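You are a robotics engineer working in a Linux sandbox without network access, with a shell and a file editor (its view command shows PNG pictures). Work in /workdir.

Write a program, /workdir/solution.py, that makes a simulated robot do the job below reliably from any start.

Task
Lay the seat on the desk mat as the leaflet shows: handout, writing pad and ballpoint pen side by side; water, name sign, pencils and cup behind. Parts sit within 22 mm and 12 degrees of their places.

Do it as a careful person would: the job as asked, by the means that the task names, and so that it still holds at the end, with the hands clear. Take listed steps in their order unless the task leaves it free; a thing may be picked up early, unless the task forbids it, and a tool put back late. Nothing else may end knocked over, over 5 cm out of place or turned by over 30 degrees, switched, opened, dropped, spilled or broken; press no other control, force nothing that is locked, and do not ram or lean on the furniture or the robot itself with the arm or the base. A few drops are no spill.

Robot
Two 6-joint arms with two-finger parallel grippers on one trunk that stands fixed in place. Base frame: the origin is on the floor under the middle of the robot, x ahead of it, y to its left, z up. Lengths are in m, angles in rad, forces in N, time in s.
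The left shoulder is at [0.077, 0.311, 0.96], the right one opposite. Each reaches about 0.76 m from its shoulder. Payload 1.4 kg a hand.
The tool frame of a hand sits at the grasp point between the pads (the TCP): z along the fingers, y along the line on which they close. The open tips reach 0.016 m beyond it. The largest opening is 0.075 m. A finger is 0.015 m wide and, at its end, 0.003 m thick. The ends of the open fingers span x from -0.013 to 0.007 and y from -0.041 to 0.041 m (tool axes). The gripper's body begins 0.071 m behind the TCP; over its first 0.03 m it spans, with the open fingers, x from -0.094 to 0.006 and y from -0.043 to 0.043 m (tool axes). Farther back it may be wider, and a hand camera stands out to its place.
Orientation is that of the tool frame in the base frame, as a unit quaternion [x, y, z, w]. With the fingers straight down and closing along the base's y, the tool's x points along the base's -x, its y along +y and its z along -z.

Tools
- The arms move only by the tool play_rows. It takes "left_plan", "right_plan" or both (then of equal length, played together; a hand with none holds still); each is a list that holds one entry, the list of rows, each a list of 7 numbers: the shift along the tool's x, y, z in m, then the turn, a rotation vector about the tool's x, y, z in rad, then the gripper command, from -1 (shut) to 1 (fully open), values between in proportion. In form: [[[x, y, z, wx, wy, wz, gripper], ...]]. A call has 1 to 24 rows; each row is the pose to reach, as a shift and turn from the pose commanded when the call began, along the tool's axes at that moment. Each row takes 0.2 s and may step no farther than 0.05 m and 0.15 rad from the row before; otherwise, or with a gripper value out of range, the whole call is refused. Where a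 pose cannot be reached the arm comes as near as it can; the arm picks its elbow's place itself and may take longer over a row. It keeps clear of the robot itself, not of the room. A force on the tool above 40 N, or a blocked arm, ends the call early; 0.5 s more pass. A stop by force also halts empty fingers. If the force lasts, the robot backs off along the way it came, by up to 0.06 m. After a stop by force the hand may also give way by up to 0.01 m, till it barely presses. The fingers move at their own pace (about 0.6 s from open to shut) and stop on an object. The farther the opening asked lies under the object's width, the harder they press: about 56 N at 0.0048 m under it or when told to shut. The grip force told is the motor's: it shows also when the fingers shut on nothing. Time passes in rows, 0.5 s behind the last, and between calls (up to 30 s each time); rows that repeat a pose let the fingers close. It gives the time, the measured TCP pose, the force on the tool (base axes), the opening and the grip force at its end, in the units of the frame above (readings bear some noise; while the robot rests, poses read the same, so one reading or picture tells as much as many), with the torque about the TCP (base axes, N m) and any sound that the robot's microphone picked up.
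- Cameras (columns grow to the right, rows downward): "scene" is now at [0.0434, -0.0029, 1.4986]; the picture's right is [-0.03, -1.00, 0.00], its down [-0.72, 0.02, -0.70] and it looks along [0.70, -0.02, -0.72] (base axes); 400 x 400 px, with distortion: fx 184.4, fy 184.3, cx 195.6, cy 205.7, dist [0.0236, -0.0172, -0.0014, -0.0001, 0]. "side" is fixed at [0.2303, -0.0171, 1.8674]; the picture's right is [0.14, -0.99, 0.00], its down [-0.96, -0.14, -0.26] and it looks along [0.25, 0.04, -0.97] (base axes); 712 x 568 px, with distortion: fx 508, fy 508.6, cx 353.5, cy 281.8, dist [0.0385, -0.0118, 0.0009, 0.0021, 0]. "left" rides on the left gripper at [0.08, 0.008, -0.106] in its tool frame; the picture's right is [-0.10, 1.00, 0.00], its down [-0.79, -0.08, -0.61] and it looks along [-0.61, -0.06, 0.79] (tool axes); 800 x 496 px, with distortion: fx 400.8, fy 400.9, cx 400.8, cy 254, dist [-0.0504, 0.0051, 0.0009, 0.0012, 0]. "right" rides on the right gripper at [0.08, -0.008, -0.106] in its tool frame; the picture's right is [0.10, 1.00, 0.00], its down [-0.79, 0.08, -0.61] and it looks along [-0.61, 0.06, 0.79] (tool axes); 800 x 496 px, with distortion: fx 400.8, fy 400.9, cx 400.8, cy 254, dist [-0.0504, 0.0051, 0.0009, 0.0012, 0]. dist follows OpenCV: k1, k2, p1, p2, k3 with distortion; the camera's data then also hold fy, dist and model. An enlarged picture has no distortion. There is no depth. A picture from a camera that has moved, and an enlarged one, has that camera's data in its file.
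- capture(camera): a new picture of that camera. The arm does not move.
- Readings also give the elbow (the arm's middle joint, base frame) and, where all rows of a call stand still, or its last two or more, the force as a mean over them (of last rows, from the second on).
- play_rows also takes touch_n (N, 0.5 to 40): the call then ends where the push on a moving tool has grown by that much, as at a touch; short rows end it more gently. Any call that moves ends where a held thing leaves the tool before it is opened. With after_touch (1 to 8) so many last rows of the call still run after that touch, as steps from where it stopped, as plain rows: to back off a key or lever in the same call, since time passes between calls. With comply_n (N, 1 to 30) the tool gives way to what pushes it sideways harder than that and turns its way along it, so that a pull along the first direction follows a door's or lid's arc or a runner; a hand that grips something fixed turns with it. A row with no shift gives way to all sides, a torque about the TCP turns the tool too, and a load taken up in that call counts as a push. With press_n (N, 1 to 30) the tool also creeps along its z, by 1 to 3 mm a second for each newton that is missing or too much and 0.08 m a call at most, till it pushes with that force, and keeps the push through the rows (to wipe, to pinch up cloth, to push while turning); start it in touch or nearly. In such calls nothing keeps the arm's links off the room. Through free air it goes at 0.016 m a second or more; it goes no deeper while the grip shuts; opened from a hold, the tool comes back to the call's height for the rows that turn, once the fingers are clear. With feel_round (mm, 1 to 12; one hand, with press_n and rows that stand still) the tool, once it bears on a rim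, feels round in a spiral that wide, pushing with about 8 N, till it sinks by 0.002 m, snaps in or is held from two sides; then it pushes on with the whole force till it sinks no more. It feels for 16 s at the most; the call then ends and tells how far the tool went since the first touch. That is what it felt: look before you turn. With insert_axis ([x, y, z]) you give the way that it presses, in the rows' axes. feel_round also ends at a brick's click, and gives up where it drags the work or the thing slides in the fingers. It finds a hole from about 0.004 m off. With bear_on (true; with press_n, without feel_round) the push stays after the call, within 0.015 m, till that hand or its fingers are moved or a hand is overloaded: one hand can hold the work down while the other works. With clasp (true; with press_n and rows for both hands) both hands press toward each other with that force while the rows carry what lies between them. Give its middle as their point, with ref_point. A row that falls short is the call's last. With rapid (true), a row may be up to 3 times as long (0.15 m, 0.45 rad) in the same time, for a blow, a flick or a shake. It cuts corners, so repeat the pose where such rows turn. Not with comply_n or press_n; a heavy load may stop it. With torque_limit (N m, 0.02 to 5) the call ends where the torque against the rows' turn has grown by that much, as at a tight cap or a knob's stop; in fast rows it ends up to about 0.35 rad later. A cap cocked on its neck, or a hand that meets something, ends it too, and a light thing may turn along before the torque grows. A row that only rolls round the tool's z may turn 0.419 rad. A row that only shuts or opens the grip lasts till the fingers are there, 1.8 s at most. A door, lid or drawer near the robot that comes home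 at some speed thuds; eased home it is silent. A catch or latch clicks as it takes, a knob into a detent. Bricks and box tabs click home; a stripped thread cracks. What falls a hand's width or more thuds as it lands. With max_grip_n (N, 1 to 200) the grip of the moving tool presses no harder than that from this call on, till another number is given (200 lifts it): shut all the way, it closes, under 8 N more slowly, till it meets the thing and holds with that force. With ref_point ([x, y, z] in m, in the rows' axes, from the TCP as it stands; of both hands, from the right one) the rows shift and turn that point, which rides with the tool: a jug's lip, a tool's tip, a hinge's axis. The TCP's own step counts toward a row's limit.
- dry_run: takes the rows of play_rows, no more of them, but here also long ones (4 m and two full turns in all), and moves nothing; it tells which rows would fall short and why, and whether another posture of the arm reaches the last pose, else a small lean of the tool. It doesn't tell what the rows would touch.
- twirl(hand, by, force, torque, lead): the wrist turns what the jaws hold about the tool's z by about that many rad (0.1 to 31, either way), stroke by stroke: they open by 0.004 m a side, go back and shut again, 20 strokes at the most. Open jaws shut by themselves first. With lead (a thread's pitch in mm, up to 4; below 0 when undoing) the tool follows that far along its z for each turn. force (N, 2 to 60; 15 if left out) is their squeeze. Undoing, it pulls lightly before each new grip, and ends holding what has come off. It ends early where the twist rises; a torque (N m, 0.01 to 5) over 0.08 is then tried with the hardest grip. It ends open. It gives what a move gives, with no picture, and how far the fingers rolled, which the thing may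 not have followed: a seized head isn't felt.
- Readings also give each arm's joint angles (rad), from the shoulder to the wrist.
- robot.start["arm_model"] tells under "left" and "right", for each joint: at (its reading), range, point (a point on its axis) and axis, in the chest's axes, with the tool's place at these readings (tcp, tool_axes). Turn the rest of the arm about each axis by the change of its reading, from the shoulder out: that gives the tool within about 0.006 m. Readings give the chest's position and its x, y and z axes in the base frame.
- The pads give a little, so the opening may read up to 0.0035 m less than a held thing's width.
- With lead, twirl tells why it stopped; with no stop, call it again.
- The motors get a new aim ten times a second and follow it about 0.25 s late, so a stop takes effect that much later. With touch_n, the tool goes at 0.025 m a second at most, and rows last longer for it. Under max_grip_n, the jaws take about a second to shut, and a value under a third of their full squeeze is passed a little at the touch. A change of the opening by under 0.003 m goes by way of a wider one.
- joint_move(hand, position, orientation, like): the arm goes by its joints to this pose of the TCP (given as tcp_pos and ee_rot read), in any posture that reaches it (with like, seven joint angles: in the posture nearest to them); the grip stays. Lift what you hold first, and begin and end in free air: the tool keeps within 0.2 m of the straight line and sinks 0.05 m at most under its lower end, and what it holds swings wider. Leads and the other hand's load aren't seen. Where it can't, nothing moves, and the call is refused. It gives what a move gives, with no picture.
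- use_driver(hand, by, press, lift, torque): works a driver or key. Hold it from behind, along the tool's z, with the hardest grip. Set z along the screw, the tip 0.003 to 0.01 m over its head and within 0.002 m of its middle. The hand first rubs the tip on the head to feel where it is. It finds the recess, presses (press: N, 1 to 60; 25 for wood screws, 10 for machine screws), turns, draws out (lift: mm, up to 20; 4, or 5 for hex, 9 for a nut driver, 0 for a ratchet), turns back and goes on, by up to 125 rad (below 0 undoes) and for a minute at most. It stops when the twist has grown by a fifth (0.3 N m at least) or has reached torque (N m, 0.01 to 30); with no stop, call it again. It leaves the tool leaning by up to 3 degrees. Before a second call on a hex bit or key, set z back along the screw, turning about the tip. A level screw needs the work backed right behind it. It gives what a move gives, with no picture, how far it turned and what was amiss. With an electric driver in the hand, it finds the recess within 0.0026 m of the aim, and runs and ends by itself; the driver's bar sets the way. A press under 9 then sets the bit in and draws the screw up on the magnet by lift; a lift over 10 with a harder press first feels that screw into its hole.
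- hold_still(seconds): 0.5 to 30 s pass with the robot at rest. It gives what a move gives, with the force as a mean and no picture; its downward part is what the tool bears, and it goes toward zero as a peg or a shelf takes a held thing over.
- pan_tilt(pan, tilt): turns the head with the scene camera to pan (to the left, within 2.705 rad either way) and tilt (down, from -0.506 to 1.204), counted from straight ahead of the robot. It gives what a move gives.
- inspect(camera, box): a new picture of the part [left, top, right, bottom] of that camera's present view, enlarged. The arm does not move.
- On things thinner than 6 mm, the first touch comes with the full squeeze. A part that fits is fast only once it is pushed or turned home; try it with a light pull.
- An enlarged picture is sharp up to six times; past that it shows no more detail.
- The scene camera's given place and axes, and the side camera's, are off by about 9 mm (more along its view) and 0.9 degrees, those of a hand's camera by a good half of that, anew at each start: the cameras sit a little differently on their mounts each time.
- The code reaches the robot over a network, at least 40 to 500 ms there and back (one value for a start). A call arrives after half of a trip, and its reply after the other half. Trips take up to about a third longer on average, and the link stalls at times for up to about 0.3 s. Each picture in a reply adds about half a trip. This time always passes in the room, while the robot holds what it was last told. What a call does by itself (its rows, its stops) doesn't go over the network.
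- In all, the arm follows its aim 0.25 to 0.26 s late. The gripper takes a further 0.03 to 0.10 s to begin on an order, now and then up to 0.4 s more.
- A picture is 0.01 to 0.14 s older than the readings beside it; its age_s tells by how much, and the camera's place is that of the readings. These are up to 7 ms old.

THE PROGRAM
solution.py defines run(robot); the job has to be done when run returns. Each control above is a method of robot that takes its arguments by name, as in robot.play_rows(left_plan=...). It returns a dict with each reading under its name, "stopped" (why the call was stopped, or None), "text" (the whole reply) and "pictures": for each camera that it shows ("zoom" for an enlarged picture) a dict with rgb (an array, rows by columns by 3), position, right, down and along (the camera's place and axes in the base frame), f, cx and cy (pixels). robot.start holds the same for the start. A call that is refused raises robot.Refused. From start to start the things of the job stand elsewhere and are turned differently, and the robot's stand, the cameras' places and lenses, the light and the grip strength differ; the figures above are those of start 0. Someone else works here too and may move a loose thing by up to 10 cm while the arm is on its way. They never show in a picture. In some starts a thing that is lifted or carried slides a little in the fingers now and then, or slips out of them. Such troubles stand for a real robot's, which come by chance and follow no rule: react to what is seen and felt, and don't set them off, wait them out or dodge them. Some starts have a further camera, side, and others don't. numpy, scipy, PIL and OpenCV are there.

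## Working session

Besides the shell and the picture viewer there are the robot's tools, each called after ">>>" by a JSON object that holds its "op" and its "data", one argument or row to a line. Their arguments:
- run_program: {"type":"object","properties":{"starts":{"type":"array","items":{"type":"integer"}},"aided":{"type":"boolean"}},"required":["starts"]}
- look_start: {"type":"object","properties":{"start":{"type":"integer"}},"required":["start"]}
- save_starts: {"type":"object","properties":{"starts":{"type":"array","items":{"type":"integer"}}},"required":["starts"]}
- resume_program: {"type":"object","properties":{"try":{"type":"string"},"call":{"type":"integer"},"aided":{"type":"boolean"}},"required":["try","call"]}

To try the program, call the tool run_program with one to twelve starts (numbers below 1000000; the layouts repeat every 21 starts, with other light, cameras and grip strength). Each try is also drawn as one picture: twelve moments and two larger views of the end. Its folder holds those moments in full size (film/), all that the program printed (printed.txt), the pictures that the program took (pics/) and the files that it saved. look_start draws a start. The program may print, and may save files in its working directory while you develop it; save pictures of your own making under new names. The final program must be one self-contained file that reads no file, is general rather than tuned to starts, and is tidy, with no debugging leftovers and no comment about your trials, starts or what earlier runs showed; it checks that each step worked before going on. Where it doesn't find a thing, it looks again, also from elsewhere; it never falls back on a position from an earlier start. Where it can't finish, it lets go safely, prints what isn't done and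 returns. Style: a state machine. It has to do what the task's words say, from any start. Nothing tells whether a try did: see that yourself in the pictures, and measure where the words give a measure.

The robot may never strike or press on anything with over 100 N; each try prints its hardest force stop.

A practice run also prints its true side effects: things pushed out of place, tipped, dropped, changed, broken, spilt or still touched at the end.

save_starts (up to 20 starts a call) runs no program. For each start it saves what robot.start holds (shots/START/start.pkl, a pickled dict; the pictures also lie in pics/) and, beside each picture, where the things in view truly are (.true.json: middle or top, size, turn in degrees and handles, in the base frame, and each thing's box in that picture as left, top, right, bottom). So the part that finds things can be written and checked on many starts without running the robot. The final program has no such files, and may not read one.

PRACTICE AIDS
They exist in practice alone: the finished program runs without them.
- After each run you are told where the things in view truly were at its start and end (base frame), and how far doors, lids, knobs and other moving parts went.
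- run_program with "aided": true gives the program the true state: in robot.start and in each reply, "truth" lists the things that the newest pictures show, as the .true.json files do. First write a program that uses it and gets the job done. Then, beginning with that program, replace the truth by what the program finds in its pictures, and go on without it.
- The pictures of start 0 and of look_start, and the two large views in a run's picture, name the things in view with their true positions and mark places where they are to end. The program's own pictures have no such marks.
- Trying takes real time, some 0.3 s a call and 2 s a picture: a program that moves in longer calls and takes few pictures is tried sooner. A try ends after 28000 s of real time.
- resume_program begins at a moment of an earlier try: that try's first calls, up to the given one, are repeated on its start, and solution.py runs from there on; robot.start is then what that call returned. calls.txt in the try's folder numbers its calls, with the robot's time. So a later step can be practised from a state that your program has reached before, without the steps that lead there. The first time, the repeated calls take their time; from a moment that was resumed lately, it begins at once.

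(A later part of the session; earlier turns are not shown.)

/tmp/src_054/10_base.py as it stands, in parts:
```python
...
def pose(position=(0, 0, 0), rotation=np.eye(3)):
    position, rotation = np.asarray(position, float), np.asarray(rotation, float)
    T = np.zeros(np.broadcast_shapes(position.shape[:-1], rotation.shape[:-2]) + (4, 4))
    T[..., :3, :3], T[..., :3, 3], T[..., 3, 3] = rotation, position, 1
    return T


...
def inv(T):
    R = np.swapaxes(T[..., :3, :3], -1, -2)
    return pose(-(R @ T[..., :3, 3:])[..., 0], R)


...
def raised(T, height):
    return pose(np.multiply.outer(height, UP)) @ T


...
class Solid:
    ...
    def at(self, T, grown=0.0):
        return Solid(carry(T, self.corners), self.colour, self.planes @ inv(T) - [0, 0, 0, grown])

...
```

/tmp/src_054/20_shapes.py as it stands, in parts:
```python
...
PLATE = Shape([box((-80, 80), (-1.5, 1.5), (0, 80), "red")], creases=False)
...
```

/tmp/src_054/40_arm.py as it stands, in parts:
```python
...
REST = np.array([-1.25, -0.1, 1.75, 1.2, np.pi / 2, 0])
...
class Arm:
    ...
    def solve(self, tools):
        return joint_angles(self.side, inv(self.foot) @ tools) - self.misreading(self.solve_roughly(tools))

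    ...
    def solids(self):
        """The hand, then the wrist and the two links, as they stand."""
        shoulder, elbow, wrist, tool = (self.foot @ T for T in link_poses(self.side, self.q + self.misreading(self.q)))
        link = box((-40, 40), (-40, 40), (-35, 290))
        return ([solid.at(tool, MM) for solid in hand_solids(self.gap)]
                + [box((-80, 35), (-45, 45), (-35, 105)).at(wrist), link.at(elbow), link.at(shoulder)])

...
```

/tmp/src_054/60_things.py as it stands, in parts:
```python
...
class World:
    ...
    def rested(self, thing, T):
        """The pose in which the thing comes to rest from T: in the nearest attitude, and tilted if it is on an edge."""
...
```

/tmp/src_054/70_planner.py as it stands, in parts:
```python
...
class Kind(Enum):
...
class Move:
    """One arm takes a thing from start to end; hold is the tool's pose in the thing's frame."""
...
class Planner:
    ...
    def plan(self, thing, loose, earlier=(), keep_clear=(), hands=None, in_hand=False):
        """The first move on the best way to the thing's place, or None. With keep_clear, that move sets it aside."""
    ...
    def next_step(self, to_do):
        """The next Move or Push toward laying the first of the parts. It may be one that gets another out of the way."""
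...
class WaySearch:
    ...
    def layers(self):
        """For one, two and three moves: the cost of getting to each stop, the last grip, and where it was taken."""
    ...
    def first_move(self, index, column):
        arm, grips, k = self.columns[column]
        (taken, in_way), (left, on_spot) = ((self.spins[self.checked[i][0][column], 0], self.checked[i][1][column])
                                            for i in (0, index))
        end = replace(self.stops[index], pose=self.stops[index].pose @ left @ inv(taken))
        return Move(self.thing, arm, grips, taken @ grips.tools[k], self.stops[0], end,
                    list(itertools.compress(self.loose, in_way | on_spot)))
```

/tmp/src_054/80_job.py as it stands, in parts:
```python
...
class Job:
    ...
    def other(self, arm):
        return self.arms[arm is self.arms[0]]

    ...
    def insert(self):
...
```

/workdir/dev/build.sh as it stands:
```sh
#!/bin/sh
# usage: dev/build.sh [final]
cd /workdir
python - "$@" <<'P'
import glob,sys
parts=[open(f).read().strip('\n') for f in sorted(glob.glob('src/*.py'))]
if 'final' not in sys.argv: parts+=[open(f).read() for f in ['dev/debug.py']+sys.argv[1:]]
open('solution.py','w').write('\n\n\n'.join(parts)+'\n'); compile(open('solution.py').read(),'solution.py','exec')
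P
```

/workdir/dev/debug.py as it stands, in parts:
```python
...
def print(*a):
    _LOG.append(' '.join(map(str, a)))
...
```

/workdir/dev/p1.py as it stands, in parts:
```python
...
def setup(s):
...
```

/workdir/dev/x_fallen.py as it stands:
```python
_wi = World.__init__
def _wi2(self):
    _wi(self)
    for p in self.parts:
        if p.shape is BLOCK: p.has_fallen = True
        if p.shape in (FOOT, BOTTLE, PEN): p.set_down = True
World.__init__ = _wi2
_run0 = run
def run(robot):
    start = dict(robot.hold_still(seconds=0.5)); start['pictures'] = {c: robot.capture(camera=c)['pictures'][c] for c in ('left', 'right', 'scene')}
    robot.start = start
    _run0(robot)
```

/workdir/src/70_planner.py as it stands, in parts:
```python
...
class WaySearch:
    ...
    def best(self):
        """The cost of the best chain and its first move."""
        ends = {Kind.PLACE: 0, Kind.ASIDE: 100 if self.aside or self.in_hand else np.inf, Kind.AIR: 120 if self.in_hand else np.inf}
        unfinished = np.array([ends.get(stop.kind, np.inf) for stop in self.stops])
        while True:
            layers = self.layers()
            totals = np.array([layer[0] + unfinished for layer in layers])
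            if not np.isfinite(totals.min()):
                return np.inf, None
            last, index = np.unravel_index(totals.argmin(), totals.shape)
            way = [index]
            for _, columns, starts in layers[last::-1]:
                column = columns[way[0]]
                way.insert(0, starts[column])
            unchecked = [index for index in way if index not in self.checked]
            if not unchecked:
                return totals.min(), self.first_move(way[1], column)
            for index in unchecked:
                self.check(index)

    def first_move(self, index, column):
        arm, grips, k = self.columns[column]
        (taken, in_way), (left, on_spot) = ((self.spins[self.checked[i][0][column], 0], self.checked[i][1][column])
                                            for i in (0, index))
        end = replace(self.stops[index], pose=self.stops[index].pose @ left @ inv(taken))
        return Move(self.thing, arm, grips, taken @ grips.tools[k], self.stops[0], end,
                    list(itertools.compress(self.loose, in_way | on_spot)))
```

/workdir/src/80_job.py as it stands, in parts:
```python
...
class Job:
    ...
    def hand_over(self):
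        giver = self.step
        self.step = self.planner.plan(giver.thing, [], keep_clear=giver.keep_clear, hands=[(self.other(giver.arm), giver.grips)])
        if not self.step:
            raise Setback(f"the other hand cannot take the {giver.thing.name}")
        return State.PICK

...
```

```bash
cd /workdir && cat src/60_things.py
```

```text
# ---------------------------------------------------------------- the things of the job

UPRIGHT, LYING, FLAT = np.eye(4), turn("y", 90 * DEG), turn("x", 90 * DEG)
HALF_TURNS, ANY_TURN = np.array([0, np.pi]), np.arange(0, 360, 15) * DEG
MAT_TOP = 3
FLOOR_TOP = 10.5 * MM                           # the mat, the supports' bases and flat sheets are lower than this
GLIMPSED, FOUND, SURE = 0.42, 0.56, 0.68        # qualities of a fit
BERTH_BONUS = 0.13                              # from one side, a standing pencil looks much like a lying one


def at(x, y, z=MAT_TOP, yaw=0):
    return pose(np.array([x, y, z]) * MM) @ turn("z", yaw * DEG)


def grip(x, low, heading, tilt):
    """The tool, tilted from straight down toward the heading, with its tips at x and their lowest corner at low."""
    tool = turn("z", heading * DEG) @ turn("y", np.pi - tilt * DEG)
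    pads = carry(tool, 8 * MM * UP)
    return pose((x * MM - pads[0], -pads[1], low * MM - carry(tool, FINGERTIPS)[:, 2].min())) @ tool


def round_axis(z, tilt, short=7):
    """The tool, tilted from straight down, with its grasp point this far short of an upright axis at the height z."""
    return at(0, 0, z) @ turn("y", np.pi - tilt * DEG) @ at(0, 0, -short)


@dataclass(eq=False)
class Grips:
    """Ways to hold a thing: tool poses in its frame, their costs, the opening to come with and the width to meet."""
    tools: np.ndarray
    costs: np.ndarray
    opening: float
    width: tuple

    @property
    def is_thin(self):
        return self.width[1] < 10 * MM

    def distrust(self, hold):
        """Make the grips dearer that are tilted much like this one."""
        self.costs += 1.5 * (np.abs(np.arccos(self.tools[:, 2, 2] * 0.999) - np.arccos(hold[2, 2] * 0.999)) < 12 * DEG)


def grips(choices, opening, width):
    tools, costs = zip(*choices)
    return Grips(np.array(tools), np.array(costs), opening * MM, np.array(width) * MM)


@dataclass(eq=False)
class Berth:
    """A slot, hole or rest on a host, and the play (a twist) that a thing has in it."""
    host: "Thing"
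    local: np.ndarray
    play: tuple
    depth: float

    @property
    def pose(self):
        return self.host.pose @ self.local


@dataclass(eq=False)
class Thing:
    name: str
    shape: Shape
    place: np.ndarray = None        # where it belongs on the mat ...
    seats: tuple = ()               # ... or the berths that it belongs in
    stock: tuple = ()
    grips: tuple = ()
    squeeze: float = 25.0
    least_gap: float = 0.0          # how far the jaws may shut on it, if it is soft
    attitudes: tuple = (UPRIGHT,)
    spins: np.ndarray = (0.0,)      # turns about its own z that leave it the same
    yaws: np.ndarray = tuple(ANY_TURN)
    pose: np.ndarray = None
    berth: Berth = None
    attempts: int = 0
    set_down: bool = False
    has_fallen: bool = False
    face_down: bool = False

    @property
    def middle(self):
        return carry(self.pose, self.shape.middle)

    @property
    def is_sheet(self):
        return self.shape in (HANDOUT, PAD)

    @property
    def final_pose(self):
        return self.seats[0].host.place @ self.seats[0].local if self.seats else self.place

    @property
    def is_round(self):
        return len(self.spins) > 2

    def is_within(self, shift, angle):
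        """Whether the thing is no farther than this from its place on the mat, and turned by no more."""
        if self.is_round or self.attitudes[0] is LYING:
            turned_by = np.arccos(np.clip(self.pose[:3, 2] @ self.place[:3, 2], -1, 1))
        else:
            turned_by = apart(self.pose, self.place @ turn("z", np.array(self.spins)))[1].min()
        return turned_by < angle and norm((self.middle - carry(self.place, self.shape.middle))[:2]) < shift

    def top(self, T):
        return carry(T, self.shape.corners)[:, 2].max()

    def solids(self, T=None):
        T = self.pose if T is None else T
        return [] if T is None else [solid.at(T) for solid in self.shape.solids]

    def gap_to(self, solids):
        return clearance(carry(self.pose, self.shape.edge), 0, solids)

    def way_home(self):
        """The room that it takes now and in the end; a fallen sheet also slides over all between."""
        ends = self.solids() + self.solids(self.final_pose)
        return [Solid(np.vstack([solid.corners for solid in ends]))] if self.is_sheet and not self.berth else ends

    def standing(self, attitude):
        """The attitude, with the thing's middle over the origin and its underside at height zero."""
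        middle = carry(attitude, self.shape.middle) * (attitude is not UPRIGHT)
        return pose((-middle[0], -middle[1], -carry(attitude, self.shape.corners)[:, 2].min())) @ attitude


def things_of_the_job():
    """The two supports, and the parts in the leaflet's order."""
    tilts, all_round, fine = range(-20, 61, 5), np.r_[-70:-20:10, 30:156:5], np.arange(0, 360, 5) * DEG
    board = Thing("serving board", BOARD, yaws=np.arange(-30, 31, 5) * DEG)
    sorter = Thing("paper sorter", SORTER, yaws=board.yaws)

    def sheet(name, shape, y):
        half = shape.middle[2] / MM
        slot = Berth(sorter, at(0, SORTER_SLOTS[name], 82) @ inv(FLAT) @ pose(-shape.middle),
                     (0.03, 0, 0.005, 0.08, 0, 0), 0.04)
        edge = [(at(x, -63, half) @ FLAT @ turn("y", np.pi - tilt * DEG), abs(x) / 60 + abs(tilt) / 60)
                for x in range(-80, 21, 20) for tilt in range(-20, 51, 10)]
        return Thing(name, shape, at(-40, y), stock=(slot,), grips=(grips(edge, 26, (1, 8)),), squeeze=35.0,
                     yaws=np.arange(-80, 81, 10) * DEG, attitudes=(UPRIGHT, turn("x", -20 * DEG)))

    def rod(stations, low, leans, cost):
        return [(inv(LYING) @ grip(z, low, heading, tilt), cost(z, heading, tilt))
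                for z in stations for heading, tilt in leans]

    both_ways = list(itertools.product((0, 180), range(-20, 56, 5)))
    pen = Thing("pen", PEN, at(-40, -175, MAT_TOP + 5.8) @ LYING @ pose(-PEN.middle), attitudes=(LYING,), yaws=fine,
                stock=(Berth(board, at(80, 41, 19.5) @ LYING @ pose(-PEN.middle), (0, 0.005, 0.012, 0.05, 0, 0), 0.01),),
                grips=(grips(rod((45, 55, 65, 75), -4.5, both_ways, lambda z, _, tilt: abs(z - 68) / 40 + abs(tilt) / 60),
                             26, (7, 13)),), squeeze=15.0)
    foot = Thing("sign foot", FOOT, at(120, 55, yaw=90), spins=HALF_TURNS, yaws=ANY_TURN[:12],
                 grips=(grips([(grip(x, 5, 0, tilt), abs(x) / 60 + abs(tilt) / 100)
                               for x in range(-45, 46, 15) for tilt in tilts], 54, (31, 38)),))
    plate = Thing("name plate", PLATE, spins=HALF_TURNS, attitudes=(FLAT,), squeeze=35.0,
                  seats=(Berth(foot, at(0, 0, 8), (0.03, 0.002, 0, 0.15, 0, 0), 0.014),),
                  stock=(Berth(sorter, at(0, SORTER_SLOTS["plate"], 8), (0.03, 0.004, 0, 0.12, 0, 0), 0.035),),
                  grips=(grips([(grip(x, 54, 0, tilt), abs(x) / 80 + abs(tilt) / 100)
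                                for x in range(-66, 67, 22) for tilt in range(-30, 71, 10)], 26, (0.8, 5)),))
    bottle = Thing("bottle", BOTTLE, at(120, 177), spins=ANY_TURN, attitudes=(UPRIGHT, LYING), squeeze=30.0,
                   grips=(grips([(grip(0, 118 + tilt / 30, 0, tilt), abs(tilt - 30) / 100) for tilt in range(0, 91, 10)], 56, (26, 33)),
                          grips([(round_axis(z, tilt, 0), 0.3 + (z < 50) + (tilt < 50))
                                 for z in (35, 62, 86) for tilt in all_round], 72, (44, 53))))
    from_above = [grips([(grip(0, low, heading, tilt), abs(tilt) / 100 + (low - 10) / 15 + heading / 300)
                         for low in (10, 18) for tilt in tilts], width + 19, (width - 5, width + 2))
                  for heading, width in ((0, 30), (90, 56))]
    rolling = grips([(turn("z", 90 * DEG) @ round_axis(17, tilt, 9), 10) for tilt in range(-60, 151, 10)], 75, (51, 58))
    block = Thing("pencil block", BLOCK, at(120, -70, yaw=90), spins=HALF_TURNS, yaws=ANY_TURN[:12], grips=(*from_above, rolling))
    lean = (0, 0, 0, 0.14, 0.14, 0)
    stand = tuple(Berth(sorter, at(x, y, 8), lean, 0.035) for x, y in SORTER_HOLES)
    holes = tuple(Berth(block, at(x, 0, 6), lean, 0.028) for x in (-14, 14))
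    shaft = grips([(round_axis(z, tilt), abs(z - 80) / 60 + abs(tilt - 55) / 60)
                   for z in (65, 80, 95, 110) for tilt in range(20, 81, 5)], 22, (3.5, 9))
    fallen = grips(rod((75, 95, 115), -2.5, both_ways, lambda z, _, tilt: 1 + abs(z - 80) / 60), 22, (3.5, 9))
    pencils = [Thing(name, PENCIL, seats=holes, stock=stand, grips=(shaft, fallen), spins=ANY_TURN, attitudes=(LYING,),
                     yaws=fine, squeeze=40.0) for name in ("first pencil", "second pencil")]
    flats = [*itertools.product((-150, -120, -30, 0, 30, 120, 150, 180), tilts), *itertools.product((-60, 60), tilts[8:])]
    holder = Thing("cup holder", HOLDER, at(117, -150, yaw=-90), squeeze=15.0,
                   grips=(grips([(grip(0, max(21, 15 + tilt / 5), heading, tilt), (abs(heading) in (60, 120)) + abs(tilt) / 100)
                                 for heading, tilt in flats], 75, (60, 69)),))
    cup = Thing("cup", CUP, seats=(Berth(holder, at(0, 0, 3), (0.005, 0.005, 0.005, 0, 0, 0), 0.034),),
                spins=ANY_TURN, least_gap=62.6 * MM, attitudes=(UPRIGHT, turn("y", 82 * DEG)),
                grips=(grips([(grip(tilt / 15, low, 0, tilt), abs(tilt - 20) / 100 + (low - 54) / 14)
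                              for low in (54, 61) for tilt in range(0, 76, 5)]
                             + [(round_axis(60, tilt), 2) for tilt in all_round], 75, (60, 71)),))
    return [board, sorter], [sheet("handout", HANDOUT, 112), sheet("pad", PAD, -62), pen, foot, plate, bottle, block,
                             *pencils, holder, cup]


class World:
    """Where everything is, as last seen."""

    def __init__(self):
        self.supports, self.parts = things_of_the_job()
        self.things = self.supports + self.parts
        self.bare_spots = np.zeros((0, 3))

    def solids(self, *without):
        """The bulk of all other things; one that has not been seen may still be in its stock."""
        solids = []
        for thing in (thing for thing in self.things if thing not in without):
            presumed = [berth.pose for berth in thing.stock if berth.host.pose is not None and len(thing.stock) == 1]
            solids += [solid for T in (presumed if thing.pose is None else [thing.pose]) for solid in thing.solids(T)]
        return solids

    def riders(self, host):
        return [part for part in self.parts if part.berth and part.berth.host is host]

    def vacant(self, berths, thing):
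        taken = [other.berth for other in self.parts if other is not thing]
        return [berth for berth in berths if berth.host.pose is not None and berth not in taken]

    def floors(self, without=None):
        """The flat solids that things may stand on."""
        large = [thing for thing in self.things if thing.shape.radius > 0.1 and thing is not without]
        return MAT.solids + [solid for thing in large for solid in thing.solids()[:1] if solid.high[2] < FLOOR_TOP]

    def heights(self, points, without=None):
        height = np.zeros(points.shape[:-1])
        for floor in self.floors(without):
            inside = floor.distance(points * [1, 1, 0] + floor.corners.mean(0) * UP) < 0
            height[inside] = np.maximum(height[inside], floor.high[2])
        return height

    def rested(self, thing, T):
        """The pose in which the thing comes to rest from T: in the nearest attitude, and tilted if it is on an edge."""
        attitude = min(thing.attitudes, key=lambda R: abs(R[2, 2] - T[2, 2]))
        axis = int(abs(attitude[2, 0]) > 0.5) * 2
        level = turn("z", yaw_of(T, axis) - yaw_of(attitude, axis)) @ thing.standing(attitude)
        centre = (carry(T, thing.shape.middle) - carry(level, thing.shape.middle)) * [1, 1, 0]
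        if thing in self.supports:
            return pose(centre) @ level
        if thing.is_sheet:
            return pose(centre + MAT_TOP * MM * UP) @ level
        under = carry(level, thing.shape.edge)
        under = under[under[:, 2] < MM]
        slopes = grid(*[np.linspace(-0.2, 0.2, 41)] * 2)
        needed = (self.heights(under + centre) - slopes @ under[:, :2].T).max(1)
        best = np.argmin(needed + 0.003 * norm(slopes))
        return from_twist([*centre[:2], needed[best], slopes[best, 1], -slopes[best, 0], 0]) @ level

    def fit(self, thing, view, T, berth):
        """Fit the thing near T, either in a berth or resting freely."""
        shape, views, others = thing.shape, [view], self.solids(thing)
        others += [solid for part in self.parts if part.pose is None for slot in part.stock if slot.host is thing
                   for solid in part.solids(T @ slot.local)]
        if berth:
            play = np.array(berth.play)
            return fit_shape(shape, T, views, others, T, play, play + np.repeat([0.3 * MM, 0.003], 3))
        is_round = thing.is_round and abs(T[2, 2]) > 0.7
        reach = 0.008 + (0.2 if thing in self.supports else 0.08) * shape.radius
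        search = np.array([reach, reach, 0, 0, 0, 0 if is_round else min(1.5 * reach / shape.radius, 0.5)])
        sigma = np.array([0.01, 0.01, 0.1 * MM, 0.3 * MM / shape.radius, 0.3 * MM / shape.radius, search[5] + 1e-4])
        if thing.is_sheet:
            sigma[2:5] = MM, 0.01, 0.01
        for scale in (1, 0.3):
            T = self.rested(thing, turned_to_handle(T, view, others) if shape is HOLDER and scale < 1 else T)
            frame = pose(T[:3, 3] if T[2, 2] > 0.7 else carry(T, shape.middle))
            fit = fit_shape(shape, T, views, others, frame, scale * search, sigma)
            T = fit.pose
        if thing.is_sheet and fit.edges < 0.92:
            propped = fit_freely(shape, T, view, others)
            return propped if propped.edges > max(fit.edges + 0.04, 0.85) else fit
        if T[2, 2] > 0.7 and shape.radius < 0.1 and fit.edges < 0.92 and not (thing.set_down or shape is HOLDER):
            tipping = np.array([0.004, 0.004, 0, 0.15, min(0.15, 0.008 / shape.corners[:, 0].max()), 0])
            tipped = fit_shape(shape, T, views, others, T @ pose(1.6 * shape.middle * UP), tipping, sigma + tipping)
            if tipped.quality > fit.quality + 0.04:
                return tipped
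        return fit

    def is_mirage(self, thing, T):
        """Whether what would be the thing at T is part of something else, or of the room beside the table."""
        spots = carry(T, thing.shape.spot)[::3, None]
        is_another = np.mean(clearance(spots, 0, self.solids(thing, *self.supports)) < 2 * MM) > 0.65
        middle = carry(T, thing.shape.middle)
        return is_another or middle[0] < WORK_AREA[0, 0] or middle[1] > WORK_AREA[1, 1]

    def is_blank(self, sheet, view):
        """Whether the head of a sheet shows no print, as when it lies face down."""
        head = carry(sheet.pose, grid(np.linspace(0.02, 0.1, 30), np.linspace(-0.05, 0.05, 30), [5 * MM]))
        green = view.sample(view.project(head))[view.sees(head, self.solids(sheet)), 1]
        return len(green) > 0.8 * len(head) and np.ptp(np.nanpercentile(green, [3, 97])) < 0.4

    def find_holes(self, block, view):
        """Roll a fallen block's pose so that its holes are where they are seen, or else on a side that is not seen."""
        row = grid([-24, -14, 0, 14, 24], [0], [34]) * MM       # wood, hole, wood, hole, wood
        patches = grid(range(-3, 4), range(-6, 7, 2), [0])[:, None, None] + grid([-1.5, 0, 1.5], [-2, 0, 2], [0])

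        def evidence(T):
            if T[:3, 2] @ unit(view.eye - block.middle) < 0.2 or not view.sees(carry(T, row), self.solids(block)).all():
                return 0.2 + 0.02 * T[:3, 2] @ block.pose[:3, 2]
            brightness = view.sample(view.project(carry(T, row[:, None] + patches * MM))).mean((2, 3))
            return np.nanmax(np.min(np.diff(brightness) * [-1, 1, -1, 1], 1))

        block.attitudes = (UPRIGHT, FLAT)
        rolls = block.pose @ pose(BLOCK.middle) @ turn("x", ANY_TURN[::6]) @ pose(-BLOCK.middle)
        likeliest = max((self.rested(block, T) for T in rolls if T[2, 2] > -0.5), key=evidence)
        block.pose = self.fit(block, view, likeliest, None).pose

    def find(self, thing, view, area=WORK_AREA):
        """Look for the thing where it was, in its berths, and then all over the area. Tell how well it was seen."""
        def best_of(guesses):
            fits = [(self.fit(thing, view, T, berth), berth) for T, berth in guesses]
            fits = [(fit.quality + BERTH_BONUS * bool(berth), fit.pose, berth) for fit, berth in fits
                    if not self.is_mirage(thing, fit.pose)]
            return max(fits, key=lambda found: found[0], default=(0, None, None))

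        def anywhere():
            alike = self.solids(thing, *[other for other in self.things if other.shape.key != thing.shape.key])
            alike += [skin.at(other.pose) for other in self.parts if other is not thing and other.pose is not None
                      for skin in other.shape.skins if skin.colour == "wine"]
            for attitude in thing.attitudes:
                yaws = np.array(thing.yaws[:1] if thing.is_round and attitude is UPRIGHT else thing.yaws)
                start = raised(thing.standing(attitude), 2 * MM)
                yield from ((T, None) for T in likely_poses(thing.shape, start, yaws, view, alike, area))

        berths = [(berth.pose, berth) for berth in self.vacant(thing.seats + thing.stock, thing)]
        last = [] if thing.pose is None else [(thing.pose, thing.berth)]
        quality = 0
        for guesses in (last, berths, anywhere()) if thing.berth else (last + berths, anywhere()):
            found = best_of(guesses)
            if found[0] > quality + 0.05:
                quality, T, berth = found
            if quality > SURE + 0.15 * (thing.is_sheet and not thing.berth):
                break
        if quality > FOUND:
            thing.pose, thing.berth = self.rested(thing, T) if thing.is_sheet and thing.top(T) < 20 * MM else T, berth
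            thing.face_down = thing.is_sheet and not berth and self.is_blank(thing, view)
            if thing.shape is BLOCK and thing.has_fallen and not self.riders(thing):
                self.find_holes(thing, view)
        return quality

    def survey(self, view, held=()):
        """Bring all things but those held up to date from the view, and return those that it does not show."""
        spots = grid(np.arange(-0.14, 0.04, 0.03), np.arange(-0.6, -0.24, 0.03), [0])
        colours = view.sample(view.project(spots[:, None] + grid(*[np.linspace(-0.035, 0.035, 8)] * 2, [0])))
        self.bare_spots = spots[np.ptp(colours, axis=1).max(1) < 0.45]
        hosts_first = sorted(self.things, key=lambda thing: (thing in self.parts, bool(thing.seats), -thing.shape.radius))
        unsure = [thing for thing in hosts_first if thing not in held and self.find(thing, view) < 0.75]
        return [thing for thing in unsure if self.find(thing, view) <= FOUND]
```

```bash
cd /workdir && cat dev/pall.sh; wc -l dev/p?.py dev/x_fallen.py dev/lib.py; cat dev/p1.py; cat dev/debug.py
```

```text
cd /workdir; export OMP_NUM_THREADS=1; python dev/p1.py 0 1 2 3 4 5 6 7 8 9 > /tmp/pa.txt 2>&1 & python dev/p1.py 10 11 12 13 14 15 16 17 18 19 > /tmp/pb.txt 2>&1; wait; cat /tmp/pa.txt /tmp/pb.txt
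   44 dev/p1.py
   16 dev/p2.py
   11 dev/p3.py
   31 dev/p4.py
   12 dev/x_fallen.py
   38 dev/lib.py
  152 total
from t8 import *
class R: pass
Planner.route=lambda P,*a: RouteSearch(*a,P.random).best()
def setup(s):
    r=R(); r.start=pickle.load(open(f'shots/{s}/start.pkl','rb')); Tr,m=truth(s); arms=[Arm(r,h) for h in('left','right')]; W=World()
    for a in arms: a.foot=pose(-m)@a.foot_on_robot; a.q=REST.copy()
    for t in W.things:
        n=NM.get(t.name,t.name); T=nominal(n,Tr,m)[1]
        if t.stock: t.berth=t.stock[n=='pencil2']; t.pose=t.berth.pose
        else: t.pose=W.rested(t,T)
    W.bare_spots=grid(np.arange(-0.14, 0.04, 0.03), np.arange(-0.6, -0.48, 0.03), [0])
    return W,arms,Planner(W,arms,pose(-m)),m
def desc(T): return f'h{np.degrees(np.arctan2(-T[0,1],T[1,1])):.0f}t{np.degrees(np.arccos(-T[2,2])):.0f}'
def play(W,arms,P,tag):
    todo=list(W.parts); out=f'== {tag} '; t0=time.time(); foot=W.parts[3]
    for it in range(40):
        if not todo: break
        mv=P.next_step(todo); t=mv.thing if mv else todo[0]; n=NM.get(t.name,t.name)
        if not mv:
            out+=f'**{n} FAIL** '; t.pose=t.final_pose; t.berth=t.seats[0] if t.seats else None; todo.remove(t); continue
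        if isinstance(mv,Push):
            out+=f'PUSH {n}:{mv.arm.name[0].upper()} {desc(mv.start)} | '
            if mv.opening: W.parts[4].pose=W.parts[4].final_pose; t.pose=t.place; todo.remove(t)
            else: t.pose=W.rested(t,pose(t.pose[:3,3]+.3*(mv.end-mv.start)[:3,3])@turn('z',np.arctan2(-mv.start[0,1],mv.start[1,1])))
            continue
        a=mv.arm; A,B=mv.start.pose@mv.hold,mv.end.pose@mv.hold
        try:
            k=len(P.route(a,a.solve(hovering(A)),hand_balls(mv.grips.opening),P.obstacles(a),False)); a.q=a.solve(raised(A,mv.start.lift))
            t1=time.time(); k=P.route(a,a.solve(raised(B,mv.end.lift)),np.vstack([hand_balls(mv.grips.width[1]),np.c_[carry(inv(mv.hold),t.shape.cloud),np.zeros(len(t.shape.cloud))]]),P.obstacles(a,t),True)
            if os.environ.get('R'): print(n,'%.1fs'%(time.time()-t1),*['(%.0f,%.0f,%.0f t%.0f)'%(*(carry(T,t.shape.middle)[:2]*1e3),carry(T,t.shape.corners)[:,2].min()*1e3,np.degrees(np.arccos(min(1,T[2,2])))) for T in a.tool_at(np.vstack([a.q,k]))@inv(mv.hold)])
            k=len(k)
        except Setback: k='NOROUTE'
        a.q=REST.copy(); t.pose,t.berth=mv.end.pose,mv.end.berth; lean=np.degrees(np.arccos(min(1,t.pose[2,2])))
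        if t.is_sheet: t.pose=tipped_up(t.pose,-LAY_ANGLE)
        if t is foot: t.pose=W.rested(t,t.pose@at(0,-11*np.sin(lean*DEG),0))
        w=((t.pose[:2,3]-(t.place[:2,3] if mv.end.kind is Kind.PLACE and not t.seats else 0))*1e3).round().astype(int)
        out+=f'{n}:{a.name[0].upper()}'+(f' {desc(A)}>{desc(B)}' if os.environ.get('V') else '')+('' if mv.end.kind is Kind.PLACE else ' '+mv.end.kind.name)+(f' {w[0]},{w[1]}' if w.any() and not t.berth else '')+(f' y{np.degrees(yaw_of(t.pose))%180-90:.0f}' if n=='foot' and mv.end.kind is Kind.PLACE else '')+(f' lean{lean:.0f}' if n in('foot','plate') and lean>1 else '')+(f' {k}' if k=='NOROUTE' else '')+' | '
        if mv.end.kind is Kind.PLACE:
            todo.remove(t)
            if n=='plate' and not foot.is_within(*SQUARELY): todo.insert(0,foot)
    return out+f'{round(time.time()-t0)} s'
if __name__=='__main__':
  for s in map(int,sys.argv[1:]):
    W,arms,P,m=setup(s); print(play(W,arms,P,f'{s} {m[:2]}'),flush=True)
# ---- development only
import pickle as _pickle, time as _time, traceback as _tb
np.set_printoptions(suppress=True, linewidth=200, precision=1)
class _Recorder:
    def __init__(s, robot):
        s.r, s.Refused, s.start, s.log, s.t = robot, robot.Refused, robot.start, [], 0
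        s.keep('start', {}, robot.start)
    def keep(s, name, kw, reply):
        if isinstance(reply, dict):
            s.t = reply.get('time', s.t)
            reply = dict(reply, pictures={k: {a: b for a, b in p.items() if a != 'rgb'} for k, p in reply.get('pictures', {}).items()})
        s.log.append((name, kw, reply))
    def __getattr__(s, name):
        def call(**kw):
            try: reply = getattr(s.r, name)(**kw)
            except s.Refused as e:
                s.keep(name, kw, str(e)); raise
            s.keep(name, kw, reply); return reply
        return call
_R = [None]
_LOG = []
import builtins as _b
def print(*a):
    _LOG.append(' '.join(map(str, a)))
def _mm(T): return (to_twist(T) * [1e3, 1e3, 1e3, 57.3, 57.3, 57.3]).round(1)
def _desc(T): return f'h{np.degrees(np.arctan2(-T[0,1],T[1,1])):.0f}t{np.degrees(np.arccos(-T[2,2])):.0f}'
def _wrap(state):
    name = state.name.lower(); f = getattr(Job, name)
    def g(self):
        m = self.step; x = ''
        if name == 'push': x = f'{m.thing.name} {m.arm.name} {_desc(m.start)} {(m.start[:3,3]*1e3).round()}>{(m.end[:3,3]*1e3).round()} from {_mm(m.thing.pose)}'
        if name == 'carry': x = f'gap {m.arm.gap*1e3:.1f}'
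        if name == 'search': x = ' '.join(t.name for t in self.wanted)
        if name == 'pick': x = f'{m.thing.name} {m.arm.name} {_desc(m.start.pose@m.hold)}>{_desc(m.end.pose@m.hold)} {m.end.kind.name} {(m.start.pose[:3,3]*1e3).round()}>{(m.end.pose[:3,3]*1e3).round()}'
        if name == 'choose':
            x = ' '.join('unseen:' + t.name for t in self.unseen)
            if isinstance(m, Move) and m.thing.pose is not None: x += f' off {((m.thing.middle - carry(tipped_up(m.end.pose, -LAY_ANGLE) if m.thing.is_sheet else m.end.pose, m.thing.shape.middle)) * 1e3).round()} {bool(m.thing.berth)}'
        if x or name not in ('look', 'choose', 'withdraw'): print(f'#{len(_R[0].log)} t{_R[0].t:.0f} {name} {x}')
        return f(self)
    setattr(Job, name, g)
for _s in State:
    if _s is not State.DONE: _wrap(_s)
_SHAPES = {id(v): k for k, v in list(globals().items()) if isinstance(v, Shape)}
_HOOK = [None]
def _logged(f):
    def _fit(shape, T, views, others, frame, search, sigma):
        fit = f(shape, T, views, others, frame, search, sigma)
        who = _tb.extract_stack(limit=2)[0].name
        who = who.replace('<genexpr>', 'sight')
        if who not in ('fit', 'locate_camera', 'fit_in_hand'):
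            print(f'  #{len(_R[0].log)} {who} {_SHAPES.get(id(shape))} {fit.edges*100:.0f}/{fit.colour*100:.0f}/{fit.seen*100:.0f}', *_mm(inv(frame) @ fit.pose @ inv(T) @ frame).round().astype(int))
            if _HOOK[0]: _HOOK[0](who, shape, T, views, others, frame, search, sigma, fit)
        return fit
    return _fit
fit_shape, fit_in_hand = _logged(fit_shape), _logged(fit_in_hand)
_lag = Arm.lag.fget
def _l(self):
    print('   lag', _tb.extract_stack(limit=2)[0].name, *((self.tool - self.tool_at(self.aim))[:3, 3] * 1e3).round(1)); return _lag(self)
Arm.lag = property(_l)
_update = Calibration.update
def _u(self):
    n = _update(self)
    if _tb.extract_stack(limit=2)[0].name == 'is_sound': print('   agree', n, 'of', len(self.sightings), self.arm.offset * 1e3)
    return n
Calibration.update = _u
def run(robot):
    _R[0] = _Recorder(robot); _R.append(Job(_R[0]))
    try: _R[1].run()
    except Exception: print(_tb.format_exc())
    finally:
        if type(robot).__name__ != 'Replay': 
            _pickle.dump(_R[0].log, open('record.pkl', 'wb')); open('log.txt', 'w').write('\n'.join(_LOG) + '\n')
            _b.print(sum(' recover' in l for l in _LOG), 'setbacks;', _LOG[-1][-200:])
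        else: _b.print('\n'.join(_LOG))
_fh = World.find_holes
def _fh2(self, block, view):
    a = block.pose; _fh(self, block, view); print('  holes', a[:3, 2], '>', block.pose[:3, 2], block.middle * 1e3)
World.find_holes = _fh2
```

```bash
cd /workdir && (sh dev/pall.sh > /tmp/before.txt 2>&1); python - <<'E'
import sys
sys.path.insert(0,'dev'); from ed import *
sub('70','''            way = [index]
            for _, columns, starts in layers[last::-1]:
                column = columns[way[0]]
                way.insert(0, starts[column])
            unchecked = [index for index in way if index not in self.checked]
            if not unchecked:
                return totals.min(), self.first_move(way[1], column)
''','''            way, used = [index], []
            for _, columns, starts in layers[last::-1]:
                used.insert(0, columns[way[0]])
                way.insert(0, starts[used[0]])
            unchecked = [index for index in way if index not in self.checked]
            if not unchecked:
                return totals.min(), self.first_move(way, used)
''')
cut('70','    def first_move(self, index, column):',None,'''    def first_move(self, way, used):
        """Nothing can be cleared away during a hand-over, so what would block the second hand blocks the first."""
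        arm, grips, k = self.columns[used[0]]
        taken, left = (self.spins[self.checked[index][0][used[0]], 0] for index in way[:2])
        end = replace(self.stops[way[1]], pose=self.stops[way[1]].pose @ left @ inv(taken))
        visits = zip(way if end.kind is Kind.AIR else way[:2], [used[0], *used])
        blocked = np.any([self.checked[index][1][column] for index, column in visits], 0)
        return Move(self.thing, arm, grips, taken @ grips.tools[k], self.stops[0], end, list(itertools.compress(self.loose, blocked)))
''')
sub('80','''        self.step = self.planner.plan(giver.thing, [], keep_clear=giver.keep_clear, hands=[(self.other(giver.arm), giver.grips)])
''','''        hands = [(self.other(giver.arm), grips) for grips in giver.thing.grips]
        self.step = self.planner.plan(giver.thing, [], keep_clear=giver.keep_clear, hands=hands)
''')
E
sh dev/build.sh; head -12 dev/t8.py; (sh dev/pall.sh > /tmp/after.txt 2>&1); diff <(sed 's/[0-9]* s$//' /tmp/before.txt) <(sed 's/[0-9]* s$//' /tmp/after.txt); grep -c AIR /tmp/after.txt; grep AIR /tmp/after.txt | cut -c1-30
```

```text
from t2 import *
NM={'serving board':'board','paper sorter':'sorter','sign foot':'foot','name plate':'plate','pencil block':'block','first pencil':'pencil','second pencil':'pencil2','cup holder':'holder'}
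def report(W,v,s):
    Tr,m=truth(s); out=''
    for t in W.things:
        n=NM.get(t.name,t.name)
        if t.pose is None: out+=f'{n} MISSING | '; continue
        e=min([t.middle-(np.array(Tr[k]['centre'])-m) for k in Tr if k.rstrip('2')==n.rstrip('2')],key=norm); f=W.fit(t,v,t.pose,t.berth)
        out+=f'{n}{"*" if t.berth else ""} {f.edges:.2f}/{f.colour:.2f}/{f.seen:.1f} {norm(e[:2])*1e3:.1f} | '.replace('0.','.')
    print(out)
if __name__=='__main__':
  for d,s in (('004_start0',0),('007_start4',4),('007_start112',112),('007_start1010',1010),('006_start16',16),('006_start1009',1009)):
12
== 0 [0.56 0.08] foot:L ASIDE 
== 1 [0.46 0.03] block:L ASIDE
== 2 [ 0.56 -0.03] foot:L ASID
== 7 [0.46 0.08] holder:R ASID
== 8 [0.46 0.12] foot:L ASIDE 
== 9 [ 0.56 -0.08] holder:R AS
== 10 [0.56 0.08] holder:R ASI
== 11 [0.51 0.08] holder:R ASI
== 12 [0.46 0.08] holder:R ASI
== 14 [0.51 0.03] holder:R ASI
== 17 [0.51 0.03] foot:L ASIDE
== 18 [0.51 0.03] foot:L ASIDE
```

```bash
cd /workdir && grep -n "solution" dev/t1.py dev/t2.py dev/lib.py | head -3; cat > dev/p5.py <<'E'
from p1 import *
for s in map(int,sys.argv[1:]):
    W,arms,P,m=setup(s)
    parts=W.parts
    for t in parts[:4]: t.pose=t.place; t.berth=None; t.set_down=True
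    holder=parts[9]; holder.pose=W.rested(holder,at(112,-50,yaw=130))
    parts[6].pose=W.rested(parts[6],at(0,-520)); parts[5].pose=W.rested(parts[5],at(-90,-540))
    todo=parts[4:]; out=f'{s} {m[:2]} '
    for it in range(4):
        mv=P.next_step(todo)
        if not mv: out+='NONE'; break
        out+=f'{mv.thing.name} {mv.arm.name} {mv.end.kind.name} {(mv.end.pose[:2,3]*1e3).round()} | '
        if mv.thing.shape is PLATE: break
        mv.thing.pose=mv.end.pose
    if mv and mv.end.kind is Kind.AIR:
        plate=mv.thing; plate.pose,plate.berth=mv.end.pose,None; mv.arm.q=mv.arm.solve(mv.end.pose@mv.hold); o=arms[mv.arm is arms[0]]
        m2=P.plan(plate,[],hands=[(o,g) for g in plate.grips]); out+=f' take {m2 and m2.end.kind.name}'
        mv.arm.q=REST.copy(); plate.pose=raised(m2.end.pose,.06); o.q=o.solve(plate.pose@m2.hold)
        kc=parts[3].solids(parts[3].place)
        m3=P.plan(plate,[],keep_clear=kc,hands=[(o,replace(m2.grips,tools=m2.hold[None],costs=np.zeros(1)))],in_hand=True); out+=f' back {m3 and m3.end.kind.name}'
        if m3 and m3.end.kind is Kind.AIR:
            plate.pose=m3.end.pose; o.q=o.solve(plate.pose@m3.hold)
            m4=P.plan(plate,[],keep_clear=kc,hands=[(mv.arm,g) for g in plate.grips]); out+=f' then {m4 and m4.end.kind.name}'
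            m4=P.plan(plate,[],keep_clear=kc,hands=[(mv.arm,m3.grips)]); out+=f' (old {m4 and m4.end.kind.name})'
    print(out,flush=True)
E
OMP_NUM_THREADS=1 python dev/p5.py 7 0 1 2 8 9 11 14
```

```text
7 [0.46 0.08] cup holder left ASIDE [ 27. -90.] | name plate right AIR [-95. -35.] |  take PLACE back AIR then ASIDE (old None)Traceback (most recent call last):
  File "/workdir/dev/p5.py", line 12, in <module>
    out+=f'{mv.thing.name} {mv.arm.name} {mv.end.kind.name} {(mv.end.pose[:2,3]*1e3).round()} | '
                                          ^^^^^^^^^^^
AttributeError: 'numpy.ndarray' object has no attribute 'kind'
```

```bash
cd /workdir && sed -i 's/        if not mv: out+=.NONE.; break/        if not mv or isinstance(mv,Push): out+=f"NONE {mv and mv.thing.name}"; mv=None; break/' dev/p5.py && export OMP_NUM_THREADS=1; (python dev/p5.py 0 1 2 3 4 5 6 8 9 > /tmp/a5.txt 2>&1 &  python dev/p5.py 10 11 12 13 14 15 16 17 18 19 > /tmp/b5.txt 2>&1; wait); cat /tmp/a5.txt /tmp/b5.txt
```

```text
0 [0.56 0.08] NONE sign foot
1 [0.46 0.03] cup holder left ASIDE [ 27. -90.] | name plate right AIR [-95.  15.] |  take PLACE back AIR then ASIDE (old None)
2 [ 0.56 -0.03] NONE sign foot
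3 [0.51 0.03] NONE sign foot
4 [ 0.41 -0.08] cup holder right ASIDE [ 27. -90.] | name plate right PLACE [120.  55.] | 
5 [ 0.51 -0.03] NONE sign foot
6 [ 0.51 -0.03] NONE sign foot
8 [0.46 0.12] cup holder left ASIDE [ 27. -90.] | name plate right AIR [-95. -85.] |  take PLACE back AIR then ASIDE (old None)
9 [ 0.56 -0.08] NONE sign foot
10 [0.56 0.08] NONE sign foot
11 [0.51 0.08] NONE sign foot
12 [0.46 0.08] cup holder left ASIDE [ 27. -90.] | name plate right AIR [-95. -35.] |  take PLACE back AIR then ASIDE (old None)
13 [ 0.46 -0.03] cup holder left ASIDE [ -0. -90.] | name plate right PLACE [120.  55.] | 
14 [0.51 0.03] NONE sign foot
15 [ 0.41 -0.03] cup holder right ASIDE [ 27. -90.] | name plate right PLACE [120.  55.] | 
16 [ 0.46 -0.03] cup holder left ASIDE [ -0. -90.] | name plate right PLACE [120.  55.] | 
17 [0.51 0.03] NONE sign foot
18 [0.51 0.03] NONE sign foot
19 [ 0.46 -0.03] cup holder left ASIDE [ -0. -90.] | name plate right PLACE [120.  55.] | 
```

```bash
cd /workdir && sh dev/build.sh final && python -m pyflakes solution.py; grep -n "def best(self)" -A 32 solution.py | sed -n 1,34p; awk 'length>140' solution.py | wc -l
```

```text
1869:    def best(self):
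1870-        """The cost of the best chain and its first move."""
1871-        ends = {Kind.PLACE: 0, Kind.ASIDE: 100 if self.aside or self.in_hand else np.inf, Kind.AIR: 120 if self.in_hand else np.inf}
1872-        unfinished = np.array([ends.get(stop.kind, np.inf) for stop in self.stops])
1873-        while True:
1874-            layers = self.layers()
1875-            totals = np.array([layer[0] + unfinished for layer in layers])
1876-            if not np.isfinite(totals.min()):
1877-                return np.inf, None
1878-            last, index = np.unravel_index(totals.argmin(), totals.shape)
1879-            way, used = [index], []
1880-            for _, columns, starts in layers[last::-1]:
1881-                used.insert(0, columns[way[0]])
1882-                way.insert(0, starts[used[0]])
1883-            unchecked = [index for index in way if index not in self.checked]
1884-            if not unchecked:
1885-                return totals.min(), self.first_move(way, used)
1886-            for index in unchecked:
1887-                self.check(index)
1888-
1889-    def first_move(self, way, used):
1890-        """Nothing can be cleared away during a hand-over, so what would block the second hand blocks the first."""
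1891-        arm, grips, k = self.columns[used[0]]
1892-        taken, left = (self.spins[self.checked[index][0][used[0]], 0] for index in way[:2])
1893-        end = replace(self.stops[way[1]], pose=self.stops[way[1]].pose @ left @ inv(taken))
1894-        visits = zip(way if end.kind is Kind.AIR else way[:2], [used[0], *used])
1895-        blocked = np.any([self.checked[index][1][column] for index, column in visits], 0)
1896-        return Move(self.thing, arm, grips, taken @ grips.tools[k], self.stops[0], end, list(itertools.compress(self.loose, blocked)))
1897-
1898-
1899-class RouteSearch:
1900-    """A clear way for an arm to some joint angles. A laden hand keeps low, level and over the table."""
1901-
--
0
python3.13: No module named pyflakes
```

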